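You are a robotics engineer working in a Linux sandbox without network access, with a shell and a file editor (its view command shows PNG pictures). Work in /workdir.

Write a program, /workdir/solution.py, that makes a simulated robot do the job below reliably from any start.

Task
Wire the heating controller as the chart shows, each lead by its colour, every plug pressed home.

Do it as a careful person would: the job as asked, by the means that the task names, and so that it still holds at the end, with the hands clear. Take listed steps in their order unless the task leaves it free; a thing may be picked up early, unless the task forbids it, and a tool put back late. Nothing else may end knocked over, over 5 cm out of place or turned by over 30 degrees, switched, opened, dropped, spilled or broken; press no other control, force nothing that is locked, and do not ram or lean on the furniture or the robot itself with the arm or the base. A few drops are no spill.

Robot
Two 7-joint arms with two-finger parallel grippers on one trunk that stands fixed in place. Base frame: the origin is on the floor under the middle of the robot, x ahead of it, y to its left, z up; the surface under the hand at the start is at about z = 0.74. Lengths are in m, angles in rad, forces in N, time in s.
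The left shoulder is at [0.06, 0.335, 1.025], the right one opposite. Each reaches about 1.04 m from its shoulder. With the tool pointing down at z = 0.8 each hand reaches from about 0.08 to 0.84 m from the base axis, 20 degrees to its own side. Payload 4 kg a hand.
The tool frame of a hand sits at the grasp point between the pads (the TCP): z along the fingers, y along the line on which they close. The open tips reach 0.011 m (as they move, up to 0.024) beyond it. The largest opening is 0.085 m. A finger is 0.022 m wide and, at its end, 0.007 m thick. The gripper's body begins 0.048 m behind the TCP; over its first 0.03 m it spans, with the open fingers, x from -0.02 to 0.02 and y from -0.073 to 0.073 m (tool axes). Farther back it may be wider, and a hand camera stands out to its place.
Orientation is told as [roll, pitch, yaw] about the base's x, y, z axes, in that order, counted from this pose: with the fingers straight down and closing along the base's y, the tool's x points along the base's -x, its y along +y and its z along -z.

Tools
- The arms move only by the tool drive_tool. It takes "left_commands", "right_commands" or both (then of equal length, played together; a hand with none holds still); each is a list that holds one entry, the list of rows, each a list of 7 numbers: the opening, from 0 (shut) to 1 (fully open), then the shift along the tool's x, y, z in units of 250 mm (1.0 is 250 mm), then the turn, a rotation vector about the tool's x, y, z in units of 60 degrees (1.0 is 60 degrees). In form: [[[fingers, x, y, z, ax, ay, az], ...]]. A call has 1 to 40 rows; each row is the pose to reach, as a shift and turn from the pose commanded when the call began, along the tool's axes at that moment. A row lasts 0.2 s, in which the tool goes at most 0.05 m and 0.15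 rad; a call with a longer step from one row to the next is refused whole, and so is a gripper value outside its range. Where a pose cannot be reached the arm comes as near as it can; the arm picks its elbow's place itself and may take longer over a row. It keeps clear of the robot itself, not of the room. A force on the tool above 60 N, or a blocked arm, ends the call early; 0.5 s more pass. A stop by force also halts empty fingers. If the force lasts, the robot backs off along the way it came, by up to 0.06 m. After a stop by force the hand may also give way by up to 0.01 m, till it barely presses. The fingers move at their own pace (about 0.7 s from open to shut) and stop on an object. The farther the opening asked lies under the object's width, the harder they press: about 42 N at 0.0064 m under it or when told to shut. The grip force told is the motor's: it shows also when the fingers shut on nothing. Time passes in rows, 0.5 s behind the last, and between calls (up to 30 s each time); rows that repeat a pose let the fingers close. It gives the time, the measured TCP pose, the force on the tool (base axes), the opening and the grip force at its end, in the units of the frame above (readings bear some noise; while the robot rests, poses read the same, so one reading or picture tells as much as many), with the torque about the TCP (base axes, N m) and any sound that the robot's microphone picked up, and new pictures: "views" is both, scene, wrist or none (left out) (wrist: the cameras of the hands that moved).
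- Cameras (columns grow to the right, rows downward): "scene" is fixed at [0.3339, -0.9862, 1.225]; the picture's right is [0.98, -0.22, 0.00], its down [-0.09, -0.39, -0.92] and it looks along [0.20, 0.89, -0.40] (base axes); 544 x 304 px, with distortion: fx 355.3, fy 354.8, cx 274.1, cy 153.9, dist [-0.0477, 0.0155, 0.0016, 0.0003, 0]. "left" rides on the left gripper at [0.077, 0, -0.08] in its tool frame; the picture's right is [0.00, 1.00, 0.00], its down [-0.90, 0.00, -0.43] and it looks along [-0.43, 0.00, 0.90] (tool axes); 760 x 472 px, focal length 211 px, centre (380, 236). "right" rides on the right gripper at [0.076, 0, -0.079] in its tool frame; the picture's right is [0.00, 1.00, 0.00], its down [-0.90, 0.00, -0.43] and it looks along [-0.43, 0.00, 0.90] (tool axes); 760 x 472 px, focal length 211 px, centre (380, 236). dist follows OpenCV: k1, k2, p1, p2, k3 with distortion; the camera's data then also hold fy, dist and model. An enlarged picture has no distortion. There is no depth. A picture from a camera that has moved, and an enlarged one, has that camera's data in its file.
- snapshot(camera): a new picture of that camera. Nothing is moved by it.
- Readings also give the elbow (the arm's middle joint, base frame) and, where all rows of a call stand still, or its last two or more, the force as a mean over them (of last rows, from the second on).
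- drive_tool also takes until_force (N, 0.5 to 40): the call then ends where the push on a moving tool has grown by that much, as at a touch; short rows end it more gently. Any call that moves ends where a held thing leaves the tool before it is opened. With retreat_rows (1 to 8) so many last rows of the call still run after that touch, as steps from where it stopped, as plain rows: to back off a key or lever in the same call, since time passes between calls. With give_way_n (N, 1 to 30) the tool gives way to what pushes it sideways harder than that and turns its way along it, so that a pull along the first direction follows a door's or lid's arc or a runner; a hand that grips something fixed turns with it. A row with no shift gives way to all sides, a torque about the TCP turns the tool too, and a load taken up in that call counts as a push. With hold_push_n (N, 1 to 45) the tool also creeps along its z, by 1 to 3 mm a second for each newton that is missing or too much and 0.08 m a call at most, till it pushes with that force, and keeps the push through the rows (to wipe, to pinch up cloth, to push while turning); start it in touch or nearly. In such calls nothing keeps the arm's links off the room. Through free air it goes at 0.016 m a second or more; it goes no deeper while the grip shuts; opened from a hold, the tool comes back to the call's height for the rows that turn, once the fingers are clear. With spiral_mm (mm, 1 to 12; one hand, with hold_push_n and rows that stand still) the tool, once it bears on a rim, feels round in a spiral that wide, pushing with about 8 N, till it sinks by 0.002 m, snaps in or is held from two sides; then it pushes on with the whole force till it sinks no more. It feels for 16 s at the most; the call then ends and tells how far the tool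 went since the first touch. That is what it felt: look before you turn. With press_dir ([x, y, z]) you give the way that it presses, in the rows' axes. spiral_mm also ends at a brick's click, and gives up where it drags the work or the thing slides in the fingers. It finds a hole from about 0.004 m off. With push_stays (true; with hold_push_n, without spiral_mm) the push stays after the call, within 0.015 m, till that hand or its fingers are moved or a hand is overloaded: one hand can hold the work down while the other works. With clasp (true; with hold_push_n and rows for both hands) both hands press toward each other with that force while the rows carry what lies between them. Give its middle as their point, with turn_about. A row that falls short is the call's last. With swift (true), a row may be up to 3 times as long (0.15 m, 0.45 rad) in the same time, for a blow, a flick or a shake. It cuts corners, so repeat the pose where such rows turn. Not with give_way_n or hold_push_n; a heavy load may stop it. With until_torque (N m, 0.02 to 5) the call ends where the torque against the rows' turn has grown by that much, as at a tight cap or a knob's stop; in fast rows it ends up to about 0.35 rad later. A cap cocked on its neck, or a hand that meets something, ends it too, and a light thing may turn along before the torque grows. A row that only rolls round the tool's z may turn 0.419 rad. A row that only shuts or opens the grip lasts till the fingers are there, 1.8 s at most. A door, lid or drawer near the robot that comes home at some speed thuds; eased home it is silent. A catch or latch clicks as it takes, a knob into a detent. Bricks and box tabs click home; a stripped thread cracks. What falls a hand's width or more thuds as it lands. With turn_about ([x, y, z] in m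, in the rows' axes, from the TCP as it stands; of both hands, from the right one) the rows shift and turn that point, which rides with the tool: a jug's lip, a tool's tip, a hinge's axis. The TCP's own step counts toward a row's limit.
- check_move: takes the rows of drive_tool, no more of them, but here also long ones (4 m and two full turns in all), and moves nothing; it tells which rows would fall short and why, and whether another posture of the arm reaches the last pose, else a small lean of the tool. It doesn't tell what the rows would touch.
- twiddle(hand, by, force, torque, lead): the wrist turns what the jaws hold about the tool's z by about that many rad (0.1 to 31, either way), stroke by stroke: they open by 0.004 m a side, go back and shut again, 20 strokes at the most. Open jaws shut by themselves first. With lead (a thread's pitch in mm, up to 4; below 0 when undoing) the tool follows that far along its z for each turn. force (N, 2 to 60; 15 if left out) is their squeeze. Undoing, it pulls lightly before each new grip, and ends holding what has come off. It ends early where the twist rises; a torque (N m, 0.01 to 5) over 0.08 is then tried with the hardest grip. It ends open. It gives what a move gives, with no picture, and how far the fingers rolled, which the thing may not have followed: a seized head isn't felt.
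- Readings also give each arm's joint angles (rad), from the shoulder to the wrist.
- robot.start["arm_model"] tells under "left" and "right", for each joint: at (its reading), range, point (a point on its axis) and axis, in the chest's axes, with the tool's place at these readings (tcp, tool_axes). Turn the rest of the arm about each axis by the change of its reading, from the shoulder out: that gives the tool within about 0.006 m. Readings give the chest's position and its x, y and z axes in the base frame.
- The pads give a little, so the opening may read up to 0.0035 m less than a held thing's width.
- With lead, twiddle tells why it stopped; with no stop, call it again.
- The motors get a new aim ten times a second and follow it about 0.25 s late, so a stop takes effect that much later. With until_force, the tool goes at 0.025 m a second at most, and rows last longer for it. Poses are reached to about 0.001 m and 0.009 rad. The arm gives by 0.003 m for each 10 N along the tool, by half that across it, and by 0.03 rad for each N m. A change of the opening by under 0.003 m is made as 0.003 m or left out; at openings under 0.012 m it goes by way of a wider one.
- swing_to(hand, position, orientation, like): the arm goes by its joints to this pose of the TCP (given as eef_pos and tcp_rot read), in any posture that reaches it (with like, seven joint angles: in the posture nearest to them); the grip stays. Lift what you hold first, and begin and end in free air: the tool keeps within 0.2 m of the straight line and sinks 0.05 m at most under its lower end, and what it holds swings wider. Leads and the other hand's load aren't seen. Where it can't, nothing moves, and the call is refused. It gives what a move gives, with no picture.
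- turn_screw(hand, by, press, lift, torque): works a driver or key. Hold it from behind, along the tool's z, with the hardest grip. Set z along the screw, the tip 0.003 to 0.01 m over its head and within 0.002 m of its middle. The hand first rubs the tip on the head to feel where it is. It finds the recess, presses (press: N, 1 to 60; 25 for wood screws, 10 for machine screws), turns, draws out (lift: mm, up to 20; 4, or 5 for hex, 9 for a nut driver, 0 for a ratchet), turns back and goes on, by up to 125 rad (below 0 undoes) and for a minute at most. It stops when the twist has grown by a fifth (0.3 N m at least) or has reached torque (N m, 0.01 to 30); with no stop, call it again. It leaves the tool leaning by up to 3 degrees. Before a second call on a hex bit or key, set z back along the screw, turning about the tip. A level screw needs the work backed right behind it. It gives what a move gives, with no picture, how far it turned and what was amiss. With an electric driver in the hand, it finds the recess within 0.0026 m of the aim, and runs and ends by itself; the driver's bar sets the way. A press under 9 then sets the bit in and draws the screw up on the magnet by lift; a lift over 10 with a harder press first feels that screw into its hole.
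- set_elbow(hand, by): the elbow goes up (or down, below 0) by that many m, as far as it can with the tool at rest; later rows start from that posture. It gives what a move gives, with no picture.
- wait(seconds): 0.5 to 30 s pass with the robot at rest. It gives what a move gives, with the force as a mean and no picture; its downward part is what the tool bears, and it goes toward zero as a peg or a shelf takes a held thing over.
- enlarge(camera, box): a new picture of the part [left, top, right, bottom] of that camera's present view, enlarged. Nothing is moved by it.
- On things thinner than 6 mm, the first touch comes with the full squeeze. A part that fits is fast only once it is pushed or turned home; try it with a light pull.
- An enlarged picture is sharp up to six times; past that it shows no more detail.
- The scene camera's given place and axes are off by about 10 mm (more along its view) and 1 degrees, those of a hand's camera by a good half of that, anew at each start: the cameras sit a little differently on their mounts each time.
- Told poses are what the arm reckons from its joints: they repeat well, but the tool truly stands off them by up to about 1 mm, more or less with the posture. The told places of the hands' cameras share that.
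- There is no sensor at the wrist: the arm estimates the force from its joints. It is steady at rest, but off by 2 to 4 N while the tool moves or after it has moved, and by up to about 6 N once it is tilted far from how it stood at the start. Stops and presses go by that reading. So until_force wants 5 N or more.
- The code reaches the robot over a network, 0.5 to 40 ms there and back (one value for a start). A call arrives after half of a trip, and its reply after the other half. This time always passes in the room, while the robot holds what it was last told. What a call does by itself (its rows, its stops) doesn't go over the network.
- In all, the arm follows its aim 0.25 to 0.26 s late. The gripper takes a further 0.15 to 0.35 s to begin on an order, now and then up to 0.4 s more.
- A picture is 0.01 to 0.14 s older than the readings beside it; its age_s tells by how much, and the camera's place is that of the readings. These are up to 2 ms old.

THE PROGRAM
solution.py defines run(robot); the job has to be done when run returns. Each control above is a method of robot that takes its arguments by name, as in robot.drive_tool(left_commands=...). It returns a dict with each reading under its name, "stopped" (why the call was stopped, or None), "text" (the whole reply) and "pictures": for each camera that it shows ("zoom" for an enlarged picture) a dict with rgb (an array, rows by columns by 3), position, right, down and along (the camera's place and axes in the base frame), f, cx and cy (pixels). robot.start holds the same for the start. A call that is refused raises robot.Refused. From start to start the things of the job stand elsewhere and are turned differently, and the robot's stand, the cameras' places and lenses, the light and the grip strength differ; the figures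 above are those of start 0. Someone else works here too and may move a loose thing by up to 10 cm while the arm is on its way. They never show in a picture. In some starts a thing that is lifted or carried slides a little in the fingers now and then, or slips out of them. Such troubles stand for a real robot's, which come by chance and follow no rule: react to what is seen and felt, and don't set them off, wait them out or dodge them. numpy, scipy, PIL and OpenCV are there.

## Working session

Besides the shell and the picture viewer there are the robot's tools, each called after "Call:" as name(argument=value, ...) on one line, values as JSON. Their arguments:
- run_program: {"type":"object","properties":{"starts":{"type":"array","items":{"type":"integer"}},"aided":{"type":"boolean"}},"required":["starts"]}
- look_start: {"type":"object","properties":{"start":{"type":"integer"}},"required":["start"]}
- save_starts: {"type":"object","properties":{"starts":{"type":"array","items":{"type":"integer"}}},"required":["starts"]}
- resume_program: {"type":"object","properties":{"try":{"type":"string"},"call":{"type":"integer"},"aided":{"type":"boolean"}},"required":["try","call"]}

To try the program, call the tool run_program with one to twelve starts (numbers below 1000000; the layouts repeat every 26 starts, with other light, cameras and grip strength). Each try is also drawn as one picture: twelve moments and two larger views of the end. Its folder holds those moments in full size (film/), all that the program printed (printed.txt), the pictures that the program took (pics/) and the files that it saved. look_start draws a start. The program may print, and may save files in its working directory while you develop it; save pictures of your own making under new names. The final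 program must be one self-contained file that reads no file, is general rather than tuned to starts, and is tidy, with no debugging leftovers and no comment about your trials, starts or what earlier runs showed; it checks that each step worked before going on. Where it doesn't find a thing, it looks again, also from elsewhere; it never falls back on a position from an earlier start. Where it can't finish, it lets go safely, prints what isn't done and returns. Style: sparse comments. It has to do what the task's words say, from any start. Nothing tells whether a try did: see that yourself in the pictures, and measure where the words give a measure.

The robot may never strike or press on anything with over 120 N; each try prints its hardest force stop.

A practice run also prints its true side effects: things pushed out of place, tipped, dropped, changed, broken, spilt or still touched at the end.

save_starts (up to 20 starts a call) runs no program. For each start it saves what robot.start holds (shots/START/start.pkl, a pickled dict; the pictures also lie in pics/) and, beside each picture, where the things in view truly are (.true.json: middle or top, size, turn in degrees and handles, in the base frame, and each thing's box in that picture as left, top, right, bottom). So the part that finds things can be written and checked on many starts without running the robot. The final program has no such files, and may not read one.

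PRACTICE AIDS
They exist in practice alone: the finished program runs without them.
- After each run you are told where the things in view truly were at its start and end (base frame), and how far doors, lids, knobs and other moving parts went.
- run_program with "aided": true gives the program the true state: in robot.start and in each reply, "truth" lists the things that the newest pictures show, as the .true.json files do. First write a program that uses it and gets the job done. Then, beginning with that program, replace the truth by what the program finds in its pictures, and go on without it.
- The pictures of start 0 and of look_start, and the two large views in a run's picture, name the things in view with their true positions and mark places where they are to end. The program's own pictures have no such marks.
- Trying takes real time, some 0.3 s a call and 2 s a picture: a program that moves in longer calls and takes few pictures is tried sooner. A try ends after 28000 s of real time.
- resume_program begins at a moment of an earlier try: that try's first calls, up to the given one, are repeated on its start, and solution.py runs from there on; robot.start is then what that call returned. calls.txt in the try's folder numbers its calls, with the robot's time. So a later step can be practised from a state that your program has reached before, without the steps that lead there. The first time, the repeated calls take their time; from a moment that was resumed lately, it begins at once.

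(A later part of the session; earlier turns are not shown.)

View /workdir/tmp/a.png

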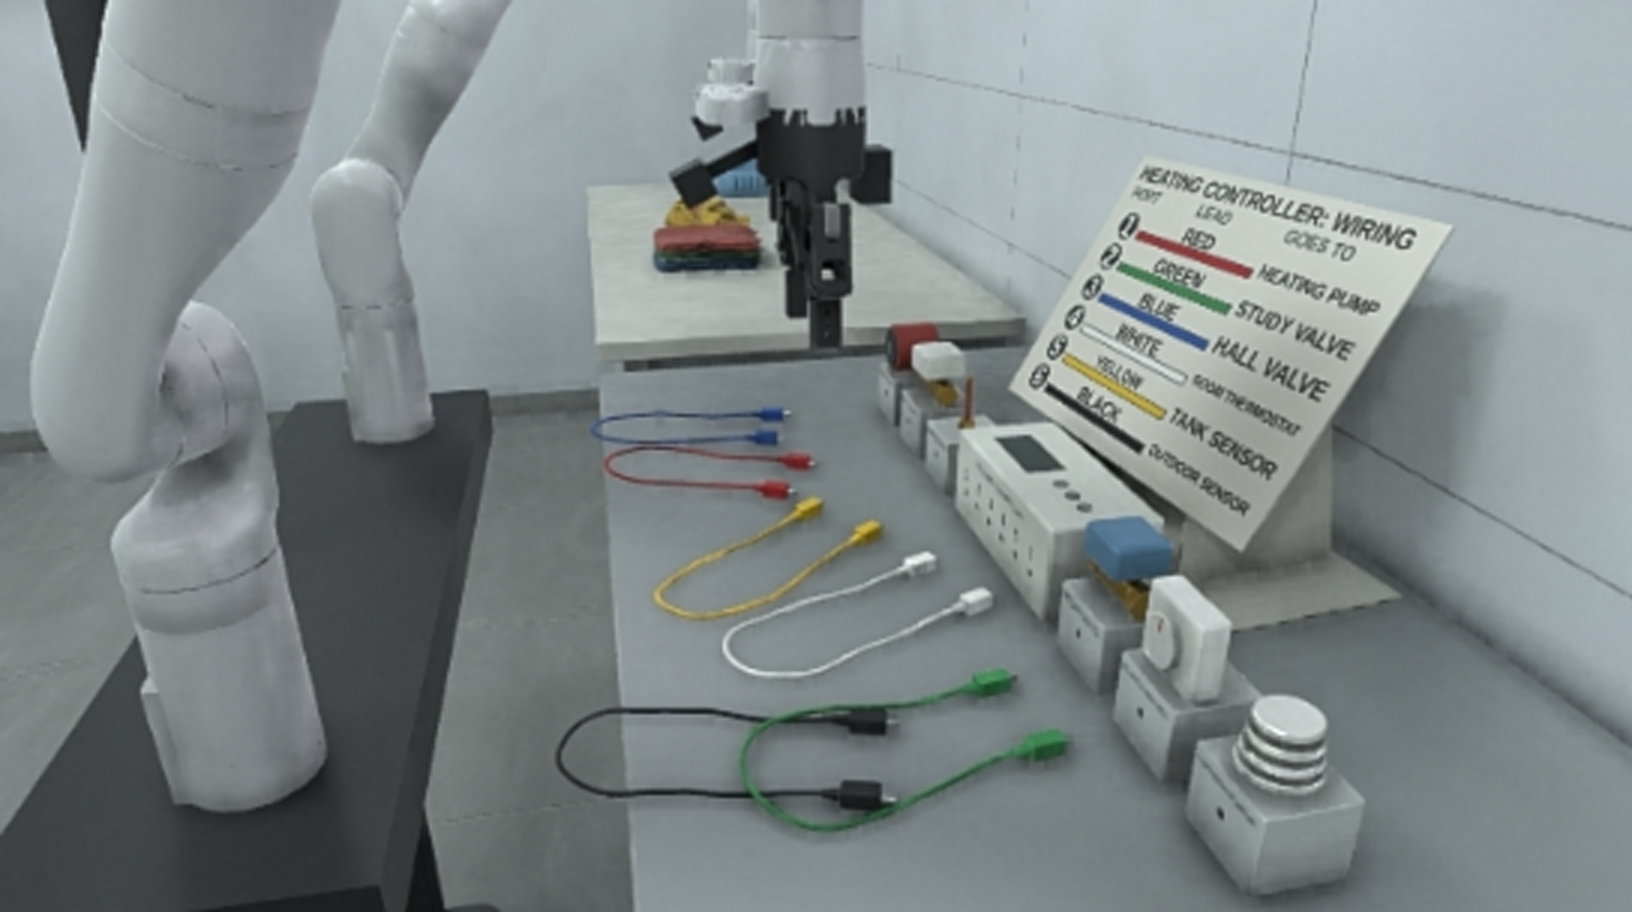

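View /workdir/tmp/b.png

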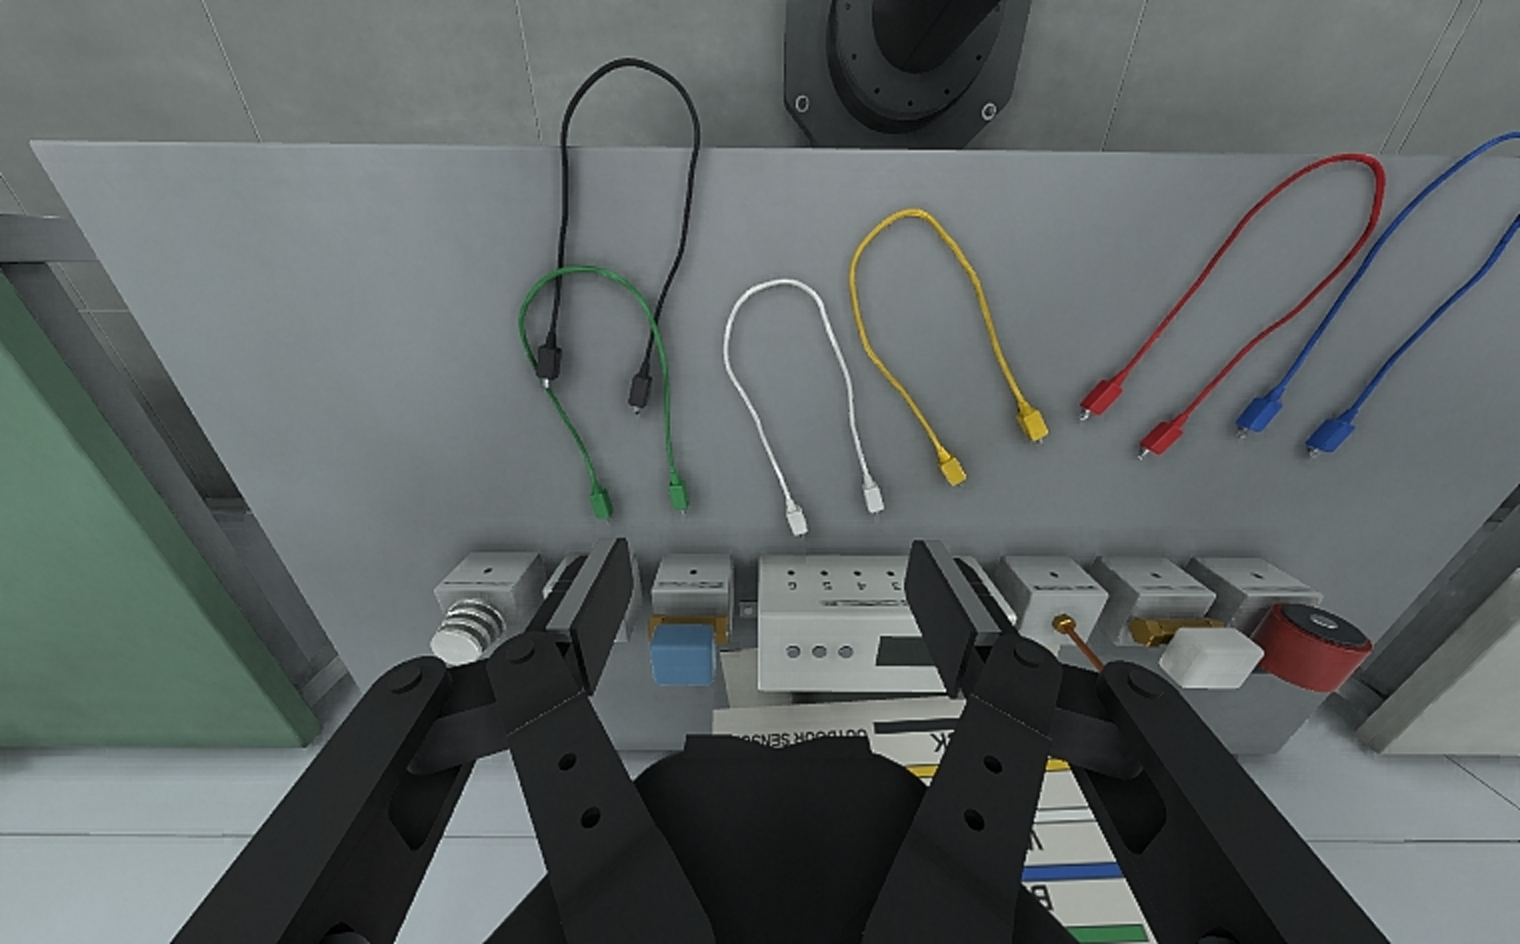

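View /workdir/tmp/sc0.png

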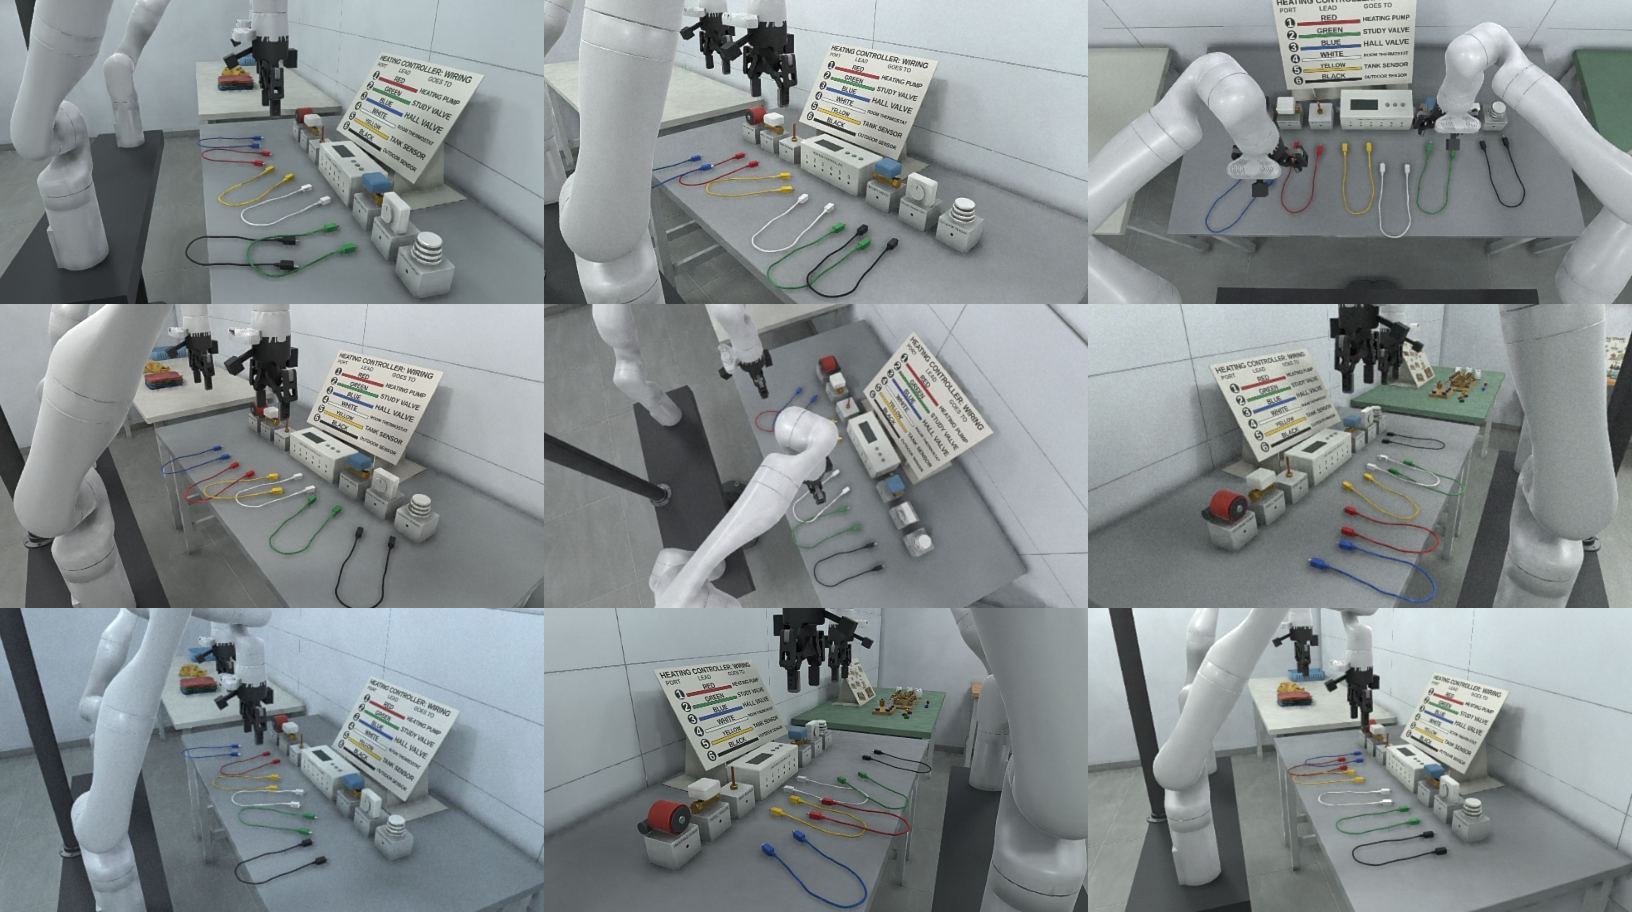

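View /workdir/tmp/sc1.png

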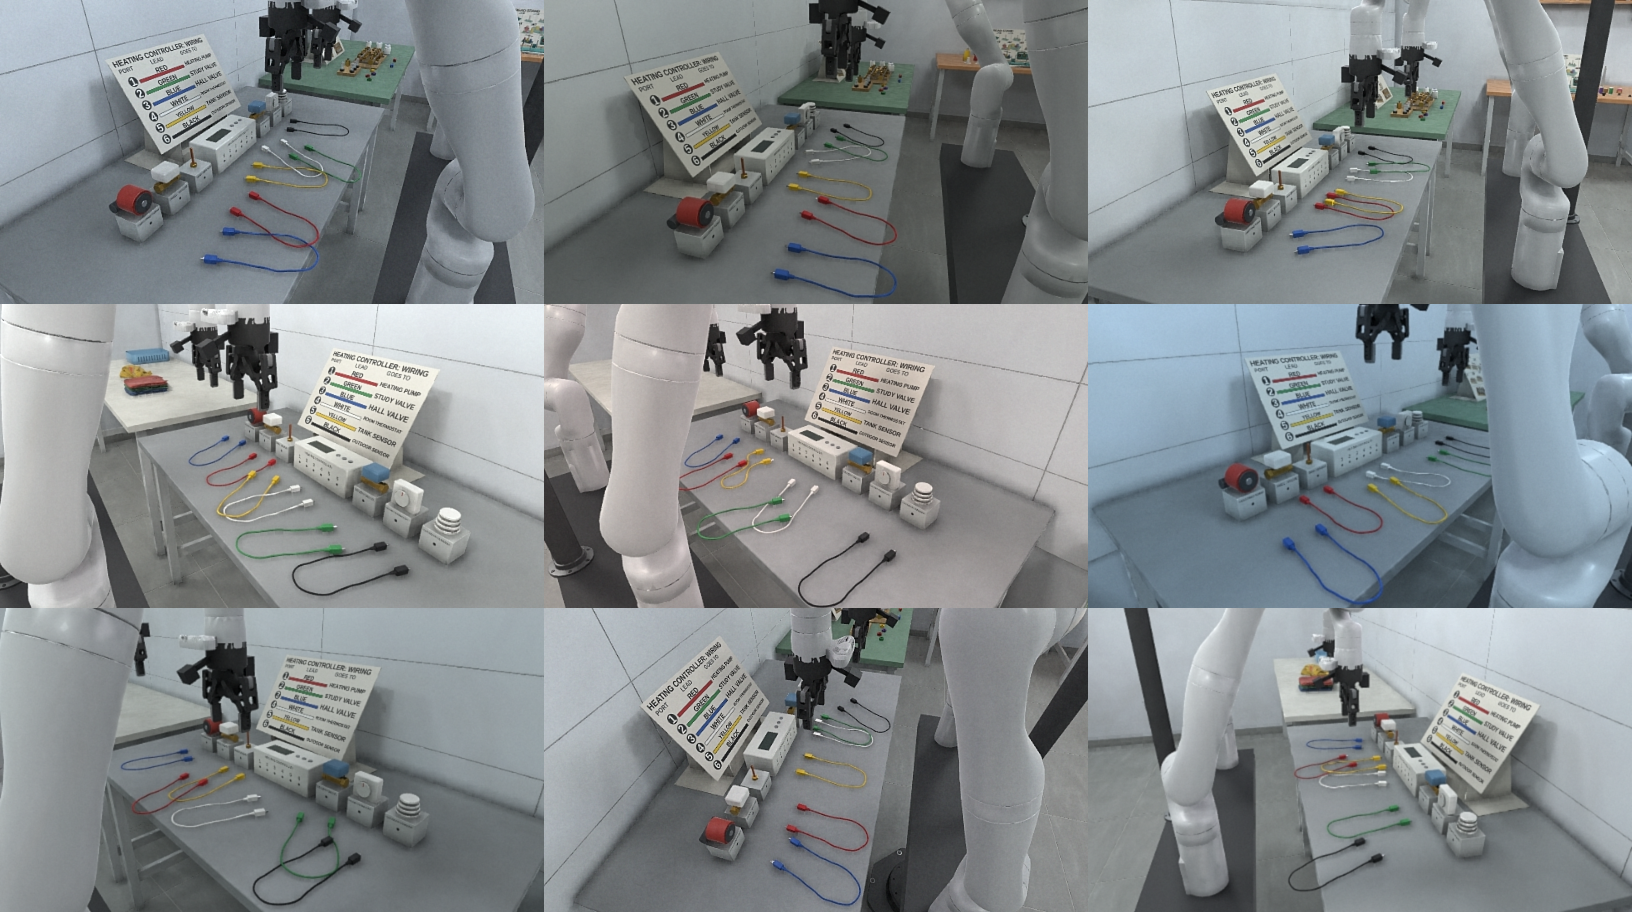

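View /workdir/tmp/sc2.png

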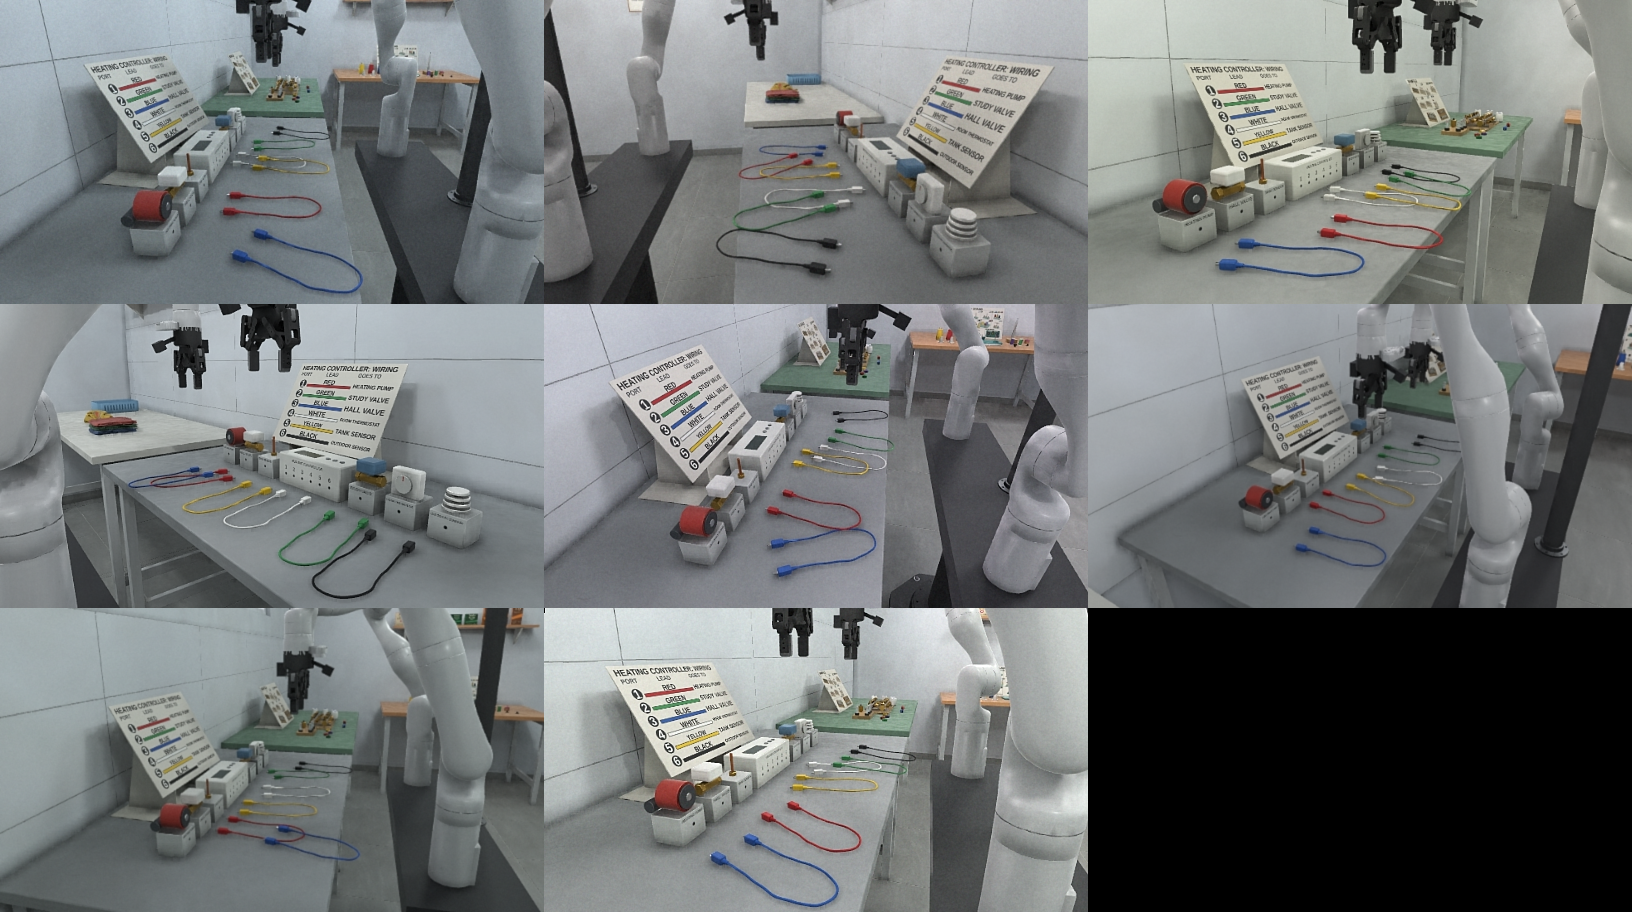

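```bash
cd /workdir; python3 -c "
import json,pickle
names=set()
for i in range(26):
    d=pickle.load(open(f'shots/{i}/start.pkl','rb'))
    th={}
    for c in ['scene','left','right']:
        for t in json.load(open(f'shots/{i}/pics/000_{c}.true.json'))['things']:
            th[(t['name'],tuple(t['centre']))]=t
            names.add(t['name'])
    print(i,d['left_eef_pos'],d['right_eef_pos'],d['chest position'])
    print('   ',' '.join(f\"{k[0].split()[0]}({k[1][0]:.2f},{k[1][1]:.2f},{k[1][2]:.3f},{t['yaw']+90:.0f})\" for k,t in sorted(th.items()) if 'plug' in k[0]))
print(names)
"
```

```text
0 [0.5277, 0.1295, 1.0224] [0.4742, -0.2659, 1.0235] [-0.0001, 0.0, 1.0248]
    blue(0.51,0.19,0.747,-15) blue(0.53,0.26,0.747,-15) green(0.60,-0.35,0.747,8) green(0.61,-0.43,0.747,8) red(0.50,0.04,0.747,-29) red(0.53,0.11,0.747,-29) white(0.60,-0.15,0.747,20) white(0.63,-0.23,0.747,20) yellow(0.52,-0.02,0.747,36) yellow(0.57,-0.08,0.747,36)
1 [0.5117, 0.1827, 1.049] [0.4258, -0.1739, 1.0614] [-0.0001, -0.0002, 1.0247]
    blue(0.45,0.20,0.748,-4) blue(0.46,0.28,0.747,-4) green(0.53,-0.36,0.747,-1) green(0.53,-0.28,0.747,-1) red(0.57,0.12,0.747,-3) red(0.58,0.20,0.747,-1) white(0.56,-0.13,0.747,14) white(0.58,-0.21,0.747,14) yellow(0.55,-0.07,0.747,-36) yellow(0.60,-0.00,0.747,-36)
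2 [0.3979, 0.23, 1.1077] [0.5225, -0.1489, 1.0382] [-0.0001, -0.0001, 1.0247]
    blue(0.48,0.35,0.747,-38) blue(0.53,0.41,0.747,-38) green(0.59,-0.26,0.747,-15) green(0.61,-0.18,0.747,-15) red(0.60,0.19,0.747,-9) red(0.61,0.27,0.747,-9) white(0.53,-0.10,0.747,-2) white(0.53,-0.02,0.747,-2) yellow(0.60,0.10,0.747,2) yellow(0.61,0.02,0.747,2)
3 [0.4505, 0.0915, 1.0387] [0.4587, -0.2922, 1.0715] [-0.0001, 0.0001, 1.0247]
    blue(0.52,0.12,0.747,-3) blue(0.52,0.20,0.747,-3) green(0.62,-0.25,0.747,20) green(0.65,-0.33,0.747,20) red(0.52,0.05,0.747,13) red(0.53,-0.03,0.748,12) white(0.65,-0.21,0.747,-9) white(0.66,-0.13,0.747,-9) yellow(0.56,-0.16,0.747,-21) yellow(0.59,-0.09,0.747,-22)
4 [0.45, 0.0947, 1.0523] [0.4752, -0.2648, 1.0524] [0.0002, -0.0001, 1.0248]
    blue(0.62,0.23,0.747,33) blue(0.66,0.16,0.747,30) green(0.57,-0.33,0.747,-5) green(0.58,-0.41,0.747,-6) red(0.57,0.02,0.749,-29) red(0.61,0.10,0.747,-26) white(0.61,-0.19,0.747,14) white(0.61,-0.27,0.747,17) yellow(0.67,-0.06,0.747,-10) yellow(0.68,0.02,0.747,-10)
5 [0.4262, 0.1727, 1.0889] [0.5044, -0.2018, 1.0206] [-0.0001, 0.0001, 1.0249]
    blue(0.42,0.26,0.747,5) blue(0.44,0.33,0.747,3) green(0.43,-0.20,0.747,-16) green(0.45,-0.12,0.747,-16) red(0.44,0.21,0.747,-2) red(0.47,0.14,0.747,-8) white(0.52,-0.20,0.747,-6) white(0.53,-0.12,0.747,-6) yellow(0.51,-0.04,0.747,-23) yellow(0.54,0.03,0.747,-23)
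6 [0.4785, 0.2581, 1.079] [0.4485, -0.102, 1.0432] [-0.0001, 0.0002, 1.0248]
    blue(0.53,0.39,0.747,-19) blue(0.56,0.47,0.747,-19) green(0.57,-0.19,0.747,-39) green(0.62,-0.12,0.747,-39) red(0.65,0.34,0.747,9) red(0.67,0.26,0.747,9) white(0.60,-0.05,0.747,-36) white(0.65,0.02,0.747,-36) yellow(0.57,0.08,0.747,-27) yellow(0.61,0.15,0.747,-27)
7 [0.4402, 0.1325, 1.0783] [0.5131, -0.2891, 1.043] [-0.0001, 0.0001, 1.0248]
    blue(0.46,0.14,0.747,-28) blue(0.49,0.21,0.747,-28) green(0.42,-0.25,0.747,-35) green(0.47,-0.19,0.748,-37) red(0.46,-0.04,0.747,-1) red(0.46,0.04,0.747,-2) white(0.58,-0.15,0.747,-2) white(0.58,-0.07,0.747,-2) yellow(0.54,-0.02,0.747,-8) yellow(0.55,0.06,0.747,-8)
8 [0.4299, 0.1627, 1.1227] [0.5189, -0.1596, 1.0317] [0.0002, 0.0, 1.0249]
    blue(0.65,0.22,0.747,-1) blue(0.67,0.30,0.747,-5) green(0.64,-0.29,0.747,-3) green(0.65,-0.21,0.747,-3) red(0.57,0.17,0.747,9) red(0.59,0.25,0.747,6) white(0.61,-0.16,0.747,-19) white(0.64,-0.08,0.747,-19) yellow(0.58,0.11,0.748,-19) yellow(0.59,0.04,0.747,-17)
9 [0.4168, 0.1947, 1.0966] [0.4451, -0.1135, 1.0621] [0.0002, -0.0001, 1.0247]
    blue(0.50,0.40,0.747,20) blue(0.51,0.31,0.748,23) green(0.49,-0.15,0.747,-17) green(0.51,-0.07,0.747,-18) red(0.52,0.17,0.747,-10) red(0.53,0.25,0.747,-9) white(0.58,-0.15,0.747,-27) white(0.62,-0.08,0.747,-22) yellow(0.57,0.10,0.747,17) yellow(0.59,0.03,0.747,16)
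10 [0.4445, 0.1178, 1.1199] [0.4836, -0.2472, 1.0282] [0.0, -0.0001, 1.0247]
    blue(0.50,0.33,0.747,2) blue(0.50,0.25,0.747,2) green(0.55,-0.38,0.747,-20) green(0.57,-0.30,0.747,-21) red(0.49,0.05,0.747,-15) red(0.51,0.13,0.747,-15) white(0.58,-0.16,0.747,30) white(0.62,-0.23,0.747,30) yellow(0.59,-0.07,0.747,-1) yellow(0.59,0.01,0.747,-1)
11 [0.47, 0.2728, 1.0635] [0.4367, -0.145, 1.0569] [-0.0003, -0.0, 1.025]
    blue(0.59,0.39,0.747,35) blue(0.64,0.32,0.747,35) green(0.57,-0.17,0.747,20) green(0.59,-0.24,0.748,24) red(0.64,0.08,0.747,-5) red(0.65,0.15,0.747,-5) white(0.63,-0.08,0.747,16) white(0.64,-0.16,0.747,20) yellow(0.62,0.04,0.747,-5) yellow(0.63,0.12,0.747,-4)
12 [0.5042, 0.202, 1.0303] [0.4218, -0.1827, 1.0816] [-0.0001, 0.0001, 1.0247]
    blue(0.64,0.39,0.747,24) blue(0.68,0.32,0.747,24) green(0.56,-0.31,0.747,-29) green(0.59,-0.24,0.747,-29) red(0.65,0.20,0.747,22) red(0.68,0.12,0.747,21) white(0.62,-0.13,0.747,-9) white(0.64,-0.05,0.748,-11) yellow(0.58,0.09,0.747,33) yellow(0.62,0.02,0.747,32)
13 [0.4752, 0.2639, 1.0359] [0.4222, -0.1818, 1.1053] [-0.0001, 0.0, 1.0248]
    blue(0.51,0.36,0.747,25) blue(0.54,0.28,0.747,25) green(0.39,-0.21,0.748,-23) green(0.42,-0.14,0.747,-23) red(0.46,0.19,0.747,6) red(0.46,0.11,0.747,6) white(0.51,-0.09,0.747,20) white(0.54,-0.17,0.747,20) yellow(0.54,0.07,0.747,-16) yellow(0.56,0.15,0.747,-16)
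14 [0.4519, 0.0868, 1.1114] [0.466, -0.2798, 1.0187] [0.0001, 0.0001, 1.0246]
    blue(0.50,0.24,0.747,-10) blue(0.52,0.32,0.747,-10) green(0.52,-0.38,0.747,0) green(0.52,-0.30,0.747,0) red(0.63,0.09,0.747,-5) red(0.63,0.17,0.747,-5) white(0.60,-0.06,0.747,3) white(0.61,-0.14,0.747,3) yellow(0.52,-0.07,0.747,-15) yellow(0.54,0.01,0.747,-15)
15 [0.4397, 0.3196, 1.0876] [0.4476, -0.1061, 1.0334] [0.0001, -0.0, 1.0248]
    blue(0.62,0.41,0.747,-19) blue(0.65,0.48,0.747,-19) green(0.63,-0.13,0.747,29) green(0.67,-0.20,0.747,29) red(0.54,0.29,0.747,15) red(0.56,0.21,0.747,15) white(0.57,-0.04,0.747,-26) white(0.61,0.03,0.747,-26) yellow(0.66,0.24,0.747,4) yellow(0.67,0.16,0.747,4)
16 [0.4482, 0.1029, 1.118] [0.407, -0.2144, 1.1086] [0.0, -0.0, 1.0248]
    blue(0.48,0.23,0.747,-16) blue(0.50,0.31,0.747,-16) green(0.54,-0.34,0.747,-11) green(0.56,-0.26,0.747,-9) red(0.50,0.12,0.747,-5) red(0.50,0.20,0.747,-5) white(0.55,-0.22,0.747,-4) white(0.56,-0.30,0.747,-9) yellow(0.54,-0.10,0.747,-4) yellow(0.55,-0.02,0.747,-4)
17 [0.4921, 0.3883, 1.0395] [0.4512, -0.0889, 1.0432] [0.0, -0.0, 1.0248]
    blue(0.59,0.36,0.747,-16) blue(0.61,0.44,0.747,-16) green(0.58,-0.12,0.747,6) green(0.59,-0.20,0.747,6) red(0.51,0.28,0.747,18) red(0.53,0.21,0.747,15) white(0.60,0.04,0.747,-14) white(0.62,0.11,0.747,-11) yellow(0.63,0.16,0.747,-1) yellow(0.63,0.24,0.747,-1)
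18 [0.4542, 0.0682, 1.1036] [0.4654, -0.3517, 1.0516] [0.0002, 0.0, 1.0249]
    blue(0.45,0.20,0.747,-22) blue(0.48,0.28,0.747,-22) green(0.53,-0.32,0.747,16) green(0.55,-0.40,0.747,12) red(0.54,0.12,0.747,1) red(0.54,0.04,0.747,1) white(0.58,-0.26,0.747,-1) white(0.58,-0.18,0.747,-1) yellow(0.50,-0.23,0.747,-5) yellow(0.51,-0.15,0.747,-5)
19 [0.4402, 0.1317, 1.0789] [0.4222, -0.1826, 1.1243] [-0.0001, 0.0, 1.0249]
    blue(0.63,0.18,0.747,-19) blue(0.65,0.26,0.747,-19) green(0.56,-0.13,0.747,16) green(0.58,-0.21,0.747,18) red(0.54,0.18,0.747,29) red(0.58,0.11,0.748,29) white(0.61,-0.19,0.747,2) white(0.67,-0.12,0.747,-14) yellow(0.64,-0.01,0.747,-8) yellow(0.65,0.07,0.747,-8)
20 [0.4447, 0.1172, 1.0703] [0.4558, -0.2972, 1.0865] [-0.0, -0.0001, 1.0248]
    blue(0.61,0.33,0.747,23) blue(0.65,0.26,0.747,23) green(0.56,-0.34,0.748,-12) green(0.58,-0.27,0.747,-13) red(0.54,0.14,0.747,13) red(0.56,0.07,0.747,13) white(0.65,-0.04,0.747,15) white(0.68,-0.10,0.747,18) yellow(0.57,-0.10,0.747,6) yellow(0.58,-0.18,0.747,2)
21 [0.5212, 0.1535, 1.026] [0.4818, -0.2516, 1.0792] [0.0001, 0.0001, 1.0248]
    blue(0.58,0.27,0.747,-4) blue(0.59,0.19,0.747,-10) green(0.64,-0.27,0.747,18) green(0.67,-0.34,0.747,18) red(0.61,0.12,0.747,-19) red(0.64,0.19,0.747,-20) white(0.65,-0.08,0.747,12) white(0.67,-0.16,0.747,12) yellow(0.62,0.04,0.747,7) yellow(0.63,-0.04,0.747,7)
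22 [0.4127, 0.2006, 1.1093] [0.4885, -0.2388, 1.0162] [0.0, -0.0001, 1.0248]
    blue(0.52,0.42,0.747,30) blue(0.56,0.35,0.747,27) green(0.50,-0.26,0.747,-10) green(0.52,-0.18,0.747,-10) red(0.58,0.16,0.747,-12) red(0.60,0.24,0.747,-8) white(0.54,-0.12,0.747,-5) white(0.54,-0.04,0.747,-5) yellow(0.59,-0.07,0.747,-5) yellow(0.60,0.01,0.747,-5)
23 [0.4429, 0.1234, 1.0914] [0.4815, -0.3171, 1.0465] [0.0, -0.0001, 1.0248]
    blue(0.54,0.34,0.747,9) blue(0.55,0.26,0.747,9) green(0.59,-0.27,0.747,9) green(0.60,-0.34,0.747,9) red(0.62,0.15,0.747,3) red(0.63,0.07,0.747,3) white(0.52,-0.09,0.747,21) white(0.55,-0.17,0.747,21) yellow(0.58,-0.00,0.747,2) yellow(0.58,-0.08,0.747,2)
24 [0.4436, 0.1196, 1.077] [0.4852, -0.2441, 1.063] [0.0001, 0.0001, 1.0248]
    blue(0.47,0.18,0.748,-13) blue(0.49,0.26,0.747,-13) green(0.59,-0.27,0.747,31) green(0.63,-0.34,0.747,31) red(0.63,0.15,0.747,-2) red(0.63,0.23,0.747,-2) white(0.57,-0.07,0.747,16) white(0.60,-0.14,0.747,16) yellow(0.61,0.09,0.747,9) yellow(0.62,0.01,0.747,9)
25 [0.4447, 0.1171, 1.1049] [0.4332, -0.3288, 1.0952] [0.0, -0.0001, 1.0248]
    blue(0.51,0.23,0.747,-19) blue(0.53,0.30,0.747,-19) green(0.46,-0.37,0.747,-3) green(0.46,-0.29,0.748,-3) red(0.48,0.05,0.747,-25) red(0.52,0.13,0.747,-25) white(0.50,-0.20,0.747,29) white(0.54,-0.27,0.747,29) yellow(0.52,-0.06,0.747,15) yellow(0.54,-0.14,0.747,15)
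{'green lead', 'yellow lead plug', 'red lead plug', 'blue lead plug', 'blue lead', 'white lead plug', 'white lead', 'green lead plug', 'yellow lead', 'red lead', 'black lead'}
```

```bash
cd /workdir; mkdir -p dev; cat > dev/base0.py <<'EOF'
import numpy as np, cv2, pickle, time
from scipy.spatial.transform import Rotation as Rot
R0=np.diag([-1.,1.,-1.])
def orient(yaw=0.,tilt=0.):
    return Rot.from_euler('xyz',[0,-tilt,yaw]).as_matrix()@R0
class Bot:
    def __init__(s,robot):
        s.r=robot; s.st=dict(robot.start); s.grip={h:min(1,s.st[h+'_width']/0.085) for h in('left','right')}; s.n=0; s.log=[]
    def upd(s,d):
        s.st.update({k:v for k,v in d.items() if k!='pictures'}); return d
    def pose(s,h):
        return np.array(s.st[h+'_eef_pos']),Rot.from_euler('xyz',s.st[h+'_tcp_rot']).as_matrix()@R0
    def rows(s,h,p,R,g=None,step=0.04,turn=0.12,hold=0):
        p0,Ra=s.pose(h); R=Ra if R is None else R
        g=s.grip[h] if g is None else g; s.grip[h]=g
        d=Ra.T@(np.array(p)-p0); w=Rot.from_matrix(Ra.T@R).as_rotvec()
        n=int(max(1,np.ceil(np.linalg.norm(d)/step),np.ceil(np.linalg.norm(w)/turn)))
        return [[float(g)]+list(map(float,d*min(k,n)/n/0.25))+list(map(float,w*min(k,n)/n/(np.pi/3))) for k in range(1,n+1+hold)]
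    def move(s,h,p,R=None,g=None,step=0.04,turn=0.12,hold=0,**kw):
        d=s.upd(s.r.drive_tool(**{h+'_commands':[s.rows(h,p,R,g,step,turn,hold)]},**kw))
        q,_=s.pose(h)
        print('move',h,np.round(p,4),'err',np.round((q-p)*1000,1),'rot',d[h+'_tcp_rot'],'F',d[h+'_wrist_force'],'w',d[h+'_width'],d[h+'_finger_force'],'t',d['time'],d['stopped'])
        return d
    def keep(s,name,pic):
        s.log.append((name,pic,dict(s.st))); return pic
    def snap(s,h,name=''):
        d=s.r.snapshot(camera=h); return s.keep(name,d['pictures'][h])
    def zoom(s,h,box,name=''):
        d=s.r.enlarge(camera=h,box=[int(b) for b in box]); return s.keep(name,d['pictures']['zoom'])
    def save(s):
        pickle.dump(s.log,open('log.pkl','wb'))
def proj(c,P):
    d=np.asarray(P)-c['position']; z=d@c['along']
    return np.stack([c['cx']+c['f']*(d@c['right'])/z,c['cy']+c['f']*(d@c['down'])/z],-1)
EOF
cat dev/base0.py > solution.py; cat >> solution.py <<'EOF'
def run(robot):
    b=Bot(robot)
    t=time.time()
    d=b.move('right',[0.58,-0.10,0.86],orient(0,np.radians(30)))
    print(d['text']); print(d.keys(), time.time()-t)
    c=b.snap('right','a'); print(time.time()-t)
    u=proj(c,[0.67,-0.10,0.78])
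    z=b.zoom('right',[u[0]-190,u[1]-118,u[0]+190,u[1]+118],'a2'); print({k:(v.shape if k=='rgb' else v) for k,v in z.items()},time.time()-t)
    z=b.zoom('right',[u[0]-63,u[1]-39,u[0]+63,u[1]+39],'a6'); print({k:(v.shape if k=='rgb' else v) for k,v in z.items()},time.time()-t)
    z=b.zoom('right',[u[0]-150,u[1]-30,u[0]+150,u[1]+30],'a7'); print({k:(v.shape if k=='rgb' else v) for k,v in z.items()},time.time()-t)
    z=b.zoom('right',[u[0]-50,u[1]-50,u[0]+50,u[1]+50],'a8'); print({k:(v.shape if k=='rgb' else v) for k,v in z.items()},time.time()-t)
    b.move('right',[0.58,-0.36,0.86],orient(0,np.radians(30)))
    c=b.snap('right','b')
    u=proj(c,[0.67,-0.36,0.78])
    z=b.zoom('right',[u[0]-190,u[1]-118,u[0]+190,u[1]+118],'b2')
    b.move('left',[0.58,0.16,0.86],orient(0,np.radians(30)))
    c=b.snap('left','c')
    u=proj(c,[0.67,0.16,0.78])
    z=b.zoom('left',[u[0]-190,u[1]-118,u[0]+190,u[1]+118],'c2')
    b.move('left',[0.59,0.10,0.80],orient(0,0))
    c=b.snap('left','d')
    u=proj(c,[0.534,0.108,0.747])
    z=b.zoom('left',[u[0]-95,u[1]-59,u[0]+95,u[1]+59],'d2')
    b.move('left',[0.534,0.108,0.80],orient(np.radians(-119),0))
    c=b.snap('left','e')
    u=proj(c,[0.534,0.108,0.747])
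    z=b.zoom('left',[u[0]-63,u[1]-39,u[0]+63,u[1]+39],'e2')
    b.save()
EOF
```

```text
(no output)
```

Call:
run_program(starts=[0], aided=true)

```text
start 0: the program ran to its end; ended at 11 s after 18 calls; force stops 0; side effects: none; picture: runs/003_start0/film.png
truly, at the start (base frame, m): red lead middle [0.4, 0.135, 0.743]; red lead plug middle [0.534, 0.108, 0.747], turned -119.0 degrees; red lead plug middle [0.496, 0.038, 0.747], turned -119.0 degrees; blue lead middle [0.393, 0.259, 0.743]; blue lead plug middle [0.53, 0.264, 0.747], turned -105.0 degrees; blue lead plug middle [0.51, 0.187, 0.747], turned -105.0 degrees; yellow lead middle [0.438, -0.127, 0.743]; yellow lead plug middle [0.521, -0.017, 0.747], turned -54.0 degrees; yellow lead plug middle [0.568, -0.082, 0.747], turned -54.0 degrees; green lead middle [0.477, -0.408, 0.745]; green lead plug middle [0.599, -0.349, 0.747], turned -82.0 degrees; green lead plug middle [0.61, -0.428, 0.747], turned -82.0 degrees; white lead middle [0.49, -0.238, 0.743]; white lead plug middle [0.6, -0.155, 0.747], turned -70.0 degrees; white lead plug middle [0.627, -0.23, 0.747], turned -70.0 degrees; black lead middle [0.356, -0.373, 0.742]
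truly, at the end (base frame, m): red lead middle [0.4, 0.135, 0.743]; red lead plug middle [0.534, 0.108, 0.747], turned -119.0 degrees; red lead plug middle [0.496, 0.038, 0.747], turned -119.0 degrees; blue lead middle [0.393, 0.259, 0.743]; blue lead plug middle [0.53, 0.264, 0.747], turned -105.0 degrees; blue lead plug middle [0.51, 0.187, 0.747], turned -105.0 degrees; yellow lead middle [0.438, -0.127, 0.743]; yellow lead plug middle [0.521, -0.017, 0.747], turned -54.0 degrees; yellow lead plug middle [0.568, -0.082, 0.747], turned -54.0 degrees; green lead middle [0.477, -0.408, 0.745]; green lead plug middle [0.599, -0.349, 0.747], turned -82.0 degrees; green lead plug middle [0.61, -0.428, 0.747], turned -82.0 degrees; white lead middle [0.49, -0.238, 0.743]; white lead plug middle [0.6, -0.155, 0.747], turned -70.0 degrees; white lead plug middle [0.627, -0.23, 0.747], turned -70.0 degrees; black lead middle [0.356, -0.373, 0.742]
, 0.8603]
right_tcp_rot: [0.003, -0.522, 0.0]
right_wrist_force: [1.4, -1.5, 0.0]
right_ft_torque: [0.18, 0.34, 0.04]
right_width: 0.0851
right_finger_force: 0.0
right_joint angles: [0.168, 0.682, -0.583, 1.857, 1.332, 0.639, 1.471]
right_elbow: [0.3199, -0.292, 1.3541]
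right joints allow a turn about the tool's z of: [6.283, -1.571]
chest position: [-0.0001, 0.0, 1.0248]
chest axes: [[1.0, 0.0, 0.0], [0.0, 1.0, 0.0], [0.0, 0.0, 1.0]]
dict_keys(['stopped', 'text', 'time', 'left_eef_pos', 'left_tcp_rot', 'left_wrist_force', 'left_ft_torque', 'left_width', 'left_finger_force', 'left_joint angles', 'left_elbow', 'right_eef_pos', 'right_tcp_rot', 'right_wrist_force', 'right_ft_torque', 'right_width', 'right_finger_force', 'right_joint angles', 'right_elbow', "right joints allow a turn about the tool's z of", 'chest position', 'chest axes', 'truth', 'pictures']) 1.9615113735198975
3.659698486328125
{'position': array([ 0.475 , -0.0994,  0.8902]), 'right': array([-9.0e-04,  1.0e+00,  3.6e-03]), 'down': array([ 0.5676, -0.0025,  0.8233]), 'along': array([ 0.8233,  0.0027, -0.5676]), 'f': 421.3, 'cx': 384.0, 'cy': 200.0, 'age_s': 0.033, 'rgb': (472, 760, 3)} 4.7847418785095215
{'position': array([ 0.4748, -0.0994,  0.8901]), 'right': array([-0.001 ,  1.    ,  0.0036]), 'down': array([ 0.5677, -0.0024,  0.8232]), 'along': array([ 0.8232,  0.0029, -0.5677]), 'f': 1270.5, 'cx': 392.1, 'cy': 127.4, 'age_s': 0.019, 'rgb': (472, 760, 3)} 5.659135580062866
{'position': array([ 0.4748, -0.0996,  0.89  ]), 'right': array([-0.0019,  1.    ,  0.0037]), 'down': array([ 0.5676, -0.002 ,  0.8233]), 'along': array([ 0.8233,  0.0036, -0.5676]), 'f': 533.6, 'cx': 385.1, 'cy': 190.4, 'age_s': 0.026, 'rgb': (472, 760, 3)} 6.513282537460327
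{'position': array([ 0.4748, -0.0997,  0.89  ]), 'right': array([-0.002 ,  1.    ,  0.0039]), 'down': array([ 0.5674, -0.0021,  0.8234]), 'along': array([ 0.8234,  0.0038, -0.5674]), 'f': 994.2, 'cx': 389.4, 'cy': 151.0, 'age_s': 0.022, 'rgb': (472, 760, 3)} 7.306615114212036
move right [ 0.58 -0.36  0.86] err [-0.7 -0.7  0.4] rot [0.002, -0.524, 0.002] F [1.6, -1.2, -1.8] w 0.0851 0.1 t 4.0 None
move left [0.58 0.16 0.86] err [ 0.4  0.4 -0.5] rot [-0.002, -0.524, 0.005] F [-1.9, -2.7, 0.3] w 0.0851 0.2 t 5.9 None
move left [0.59 0.1  0.8 ] err [-0.6 -1.   0.1] rot [0.004, 0.005, -0.003] F [0.4, 0.5, 2.2] w 0.0851 0.0 t 7.7 None
move left [0.534 0.108 0.8  ] err [22.7 -3.1  0. ] rot [0.0, -0.002, -1.22] F [0.1, -1.9, 0.1] w 0.0851 0.1 t 10.9 None
```

```bash
cd /workdir; ls -R runs/003_start0; cat runs/003_start0/calls.txt | cut -c1-200; head -30 runs/003_start0/printed.txt; cat > dev/mont.py <<'EOF'
import sys,cv2,numpy as np
def mont(ims,out,cols=2,scale=1):
    ims=[cv2.imread(i) if isinstance(i,str) else i for i in ims]
    h,w=ims[0].shape[:2]; h=int(h*scale); w=int(w*scale)
    ims=[cv2.resize(i,(w,h),interpolation=cv2.INTER_AREA if scale<1 else cv2.INTER_CUBIC) for i in ims]
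    while len(ims)%cols: ims.append(ims[0]*0)
    cv2.imwrite(out,np.vstack([np.hstack(ims[j:j+cols]) for j in range(0,len(ims),cols)]))
if __name__=='__main__':
    mont(sys.argv[4:],sys.argv[1],int(sys.argv[2]),float(sys.argv[3]))
EOF
python3 dev/mont.py tmp/a.png 2 1 $(ls runs/003_start0/pics/*.png | grep -v 000_ | head -6); python3 dev/mont.py tmp/b.png 2 1 $(ls runs/003_start0/pics/*.png | grep -v 000_| tail -n +7)
```

```text
runs/003_start0:
calls.txt
film
film.png
log.pkl
pics
printed.txt
solution.py

runs/003_start0/film:
00_0s.png
01_0s.png
02_0s.png
03_6s.png
04_6s.png
05_6s.png
06_6s.png
07_6s.png
08_6s.png
09_11s.png
10_11s.png
11_11s.png

runs/003_start0/pics:
000_left.json
000_left.png
000_right.json
000_right.png
000_scene.json
000_scene.png
002_right.json
002_right.png
003_zoom.json
003_zoom.png
004_zoom.json
004_zoom.png
005_zoom.json
005_zoom.png
006_zoom.json
006_zoom.png
008_right.json
008_right.png
009_zoom.json
009_zoom.png
012_left.json
012_left.png
013_zoom.json
013_zoom.png
015_left.json
015_left.png
016_zoom.json
016_zoom.png
018_left.json
018_left.png
019_zoom.json
019_zoom.png
1 2.0 s drive_tool
2 2.0 s snapshot
3 2.0 s enlarge
4 2.0 s enlarge
5 2.1 s enlarge
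6 2.1 s enlarge
7 4.0 s drive_tool
8 4.0 s snapshot
9 4.1 s enlarge
10 5.9 s drive_tool
11 5.9 s snapshot
12 6.0 s enlarge
13 7.7 s drive_tool
14 7.7 s snapshot
15 7.8 s enlarge
16 10.9 s drive_tool
17 10.9 s snapshot
18 10.9 s enlarge
move right [ 0.58 -0.1   0.86] err [0.  0.6 0.3] rot [0.003, -0.522, 0.0] F [1.4, -1.5, 0.0] w 0.0851 0.0 t 2.0 None
time: 2.0
left_eef_pos: [0.5277, 0.1294, 1.0222]
left_tcp_rot: [0.0, 0.0, -0.002]
left_wrist_force: [-0.1, 0.4, 0.1]
left_ft_torque: [0.02, 0.14, -0.01]
left_width: 0.0851
left_finger_force: 0.1
left_joint angles: [0.047, 0.578, -0.644, 1.258, 0.339, 1.412, 2.478]
left_elbow: [0.287, 0.326, 1.379]
right_eef_pos: [0.58, -0.0994, 0.8603]
right_tcp_rot: [0.003, -0.522, 0.0]
right_wrist_force: [1.4, -1.5, 0.0]
right_ft_torque: [0.18, 0.34, 0.04]
right_width: 0.0851
right_finger_force: 0.0
right_joint angles: [0.168, 0.682, -0.583, 1.857, 1.332, 0.639, 1.471]
right_elbow: [0.3199, -0.292, 1.3541]
right joints allow a turn about the tool's z of: [6.283, -1.571]
chest position: [-0.0001, 0.0, 1.0248]
chest axes: [[1.0, 0.0, 0.0], [0.0, 1.0, 0.0], [0.0, 0.0, 1.0]]
dict_keys(['stopped', 'text', 'time', 'left_eef_pos', 'left_tcp_rot', 'left_wrist_force', 'left_ft_torque', 'left_width', 'left_finger_force', 'left_joint angles', 'left_elbow', 'right_eef_pos', 'right_tcp_rot', 'right_wrist_force', 'right_ft_torque', 'right_width', 'right_finger_force', 'right_joint angles', 'right_elbow', "right joints allow a turn about the tool's z of", 'chest position', 'chest axes', 'truth', 'pictures']) 1.9615113735198975
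3.659698486328125
{'position': array([ 0.475 , -0.0994,  0.8902]), 'right': array([-9.0e-04,  1.0e+00,  3.6e-03]), 'down': array([ 0.5676, -0.0025,  0.8233]), 'along': array([ 0.8233,  0.0027, -0.5676]), 'f': 421.3, 'cx': 384.0, 'cy': 200.0, 'age_s': 0.033, 'rgb': (472, 760, 3)} 4.7847418785095215
{'position': array([ 0.4748, -0.0994,  0.8901]), 'right': array([-0.001 ,  1.    ,  0.0036]), 'down': array([ 0.5677, -0.0024,  0.8232]), 'along': array([ 0.8232,  0.0029, -0.5677]), 'f': 1270.5, 'cx': 392.1, 'cy': 127.4, 'age_s': 0.019, 'rgb': (472, 760, 3)} 5.659135580062866
{'position': array([ 0.4748, -0.0996,  0.89  ]), 'right': array([-0.0019,  1.    ,  0.0037]), 'down': array([ 0.5676, -0.002 ,  0.8233]), 'along': array([ 0.8233,  0.0036, -0.5676]), 'f': 533.6, 'cx': 385.1, 'cy': 190.4, 'age_s': 0.026, 'rgb': (472, 760, 3)} 6.513282537460327
{'position': array([ 0.4748, -0.0997,  0.89  ]), 'right': array([-0.002 ,  1.    ,  0.0039]), 'down': array([ 0.5674, -0.0021,  0.8234]), 'along': array([ 0.8234,  0.0038, -0.5674]), 'f': 994.2, 'cx': 389.4, 'cy': 151.0, 'age_s': 0.022, 'rgb': (472, 760, 3)} 7.306615114212036
move right [ 0.58 -0.36  0.86] err [-0.7 -0.7  0.4] rot [0.002, -0.524, 0.002] F [1.6, -1.2, -1.8] w 0.0851 0.1 t 4.0 None
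move left [0.58 0.16 0.86] err [ 0.4  0.4 -0.5] rot [-0.002, -0.524, 0.005] F [-1.9, -2.7, 0.3] w 0.0851 0.2 t 5.9 None
move left [0.59 0.1  0.8 ] err [-0.6 -1.   0.1] rot [0.004, 0.005, -0.003] F [0.4, 0.5, 2.2] w 0.0851 0.0 t 7.7 None
```

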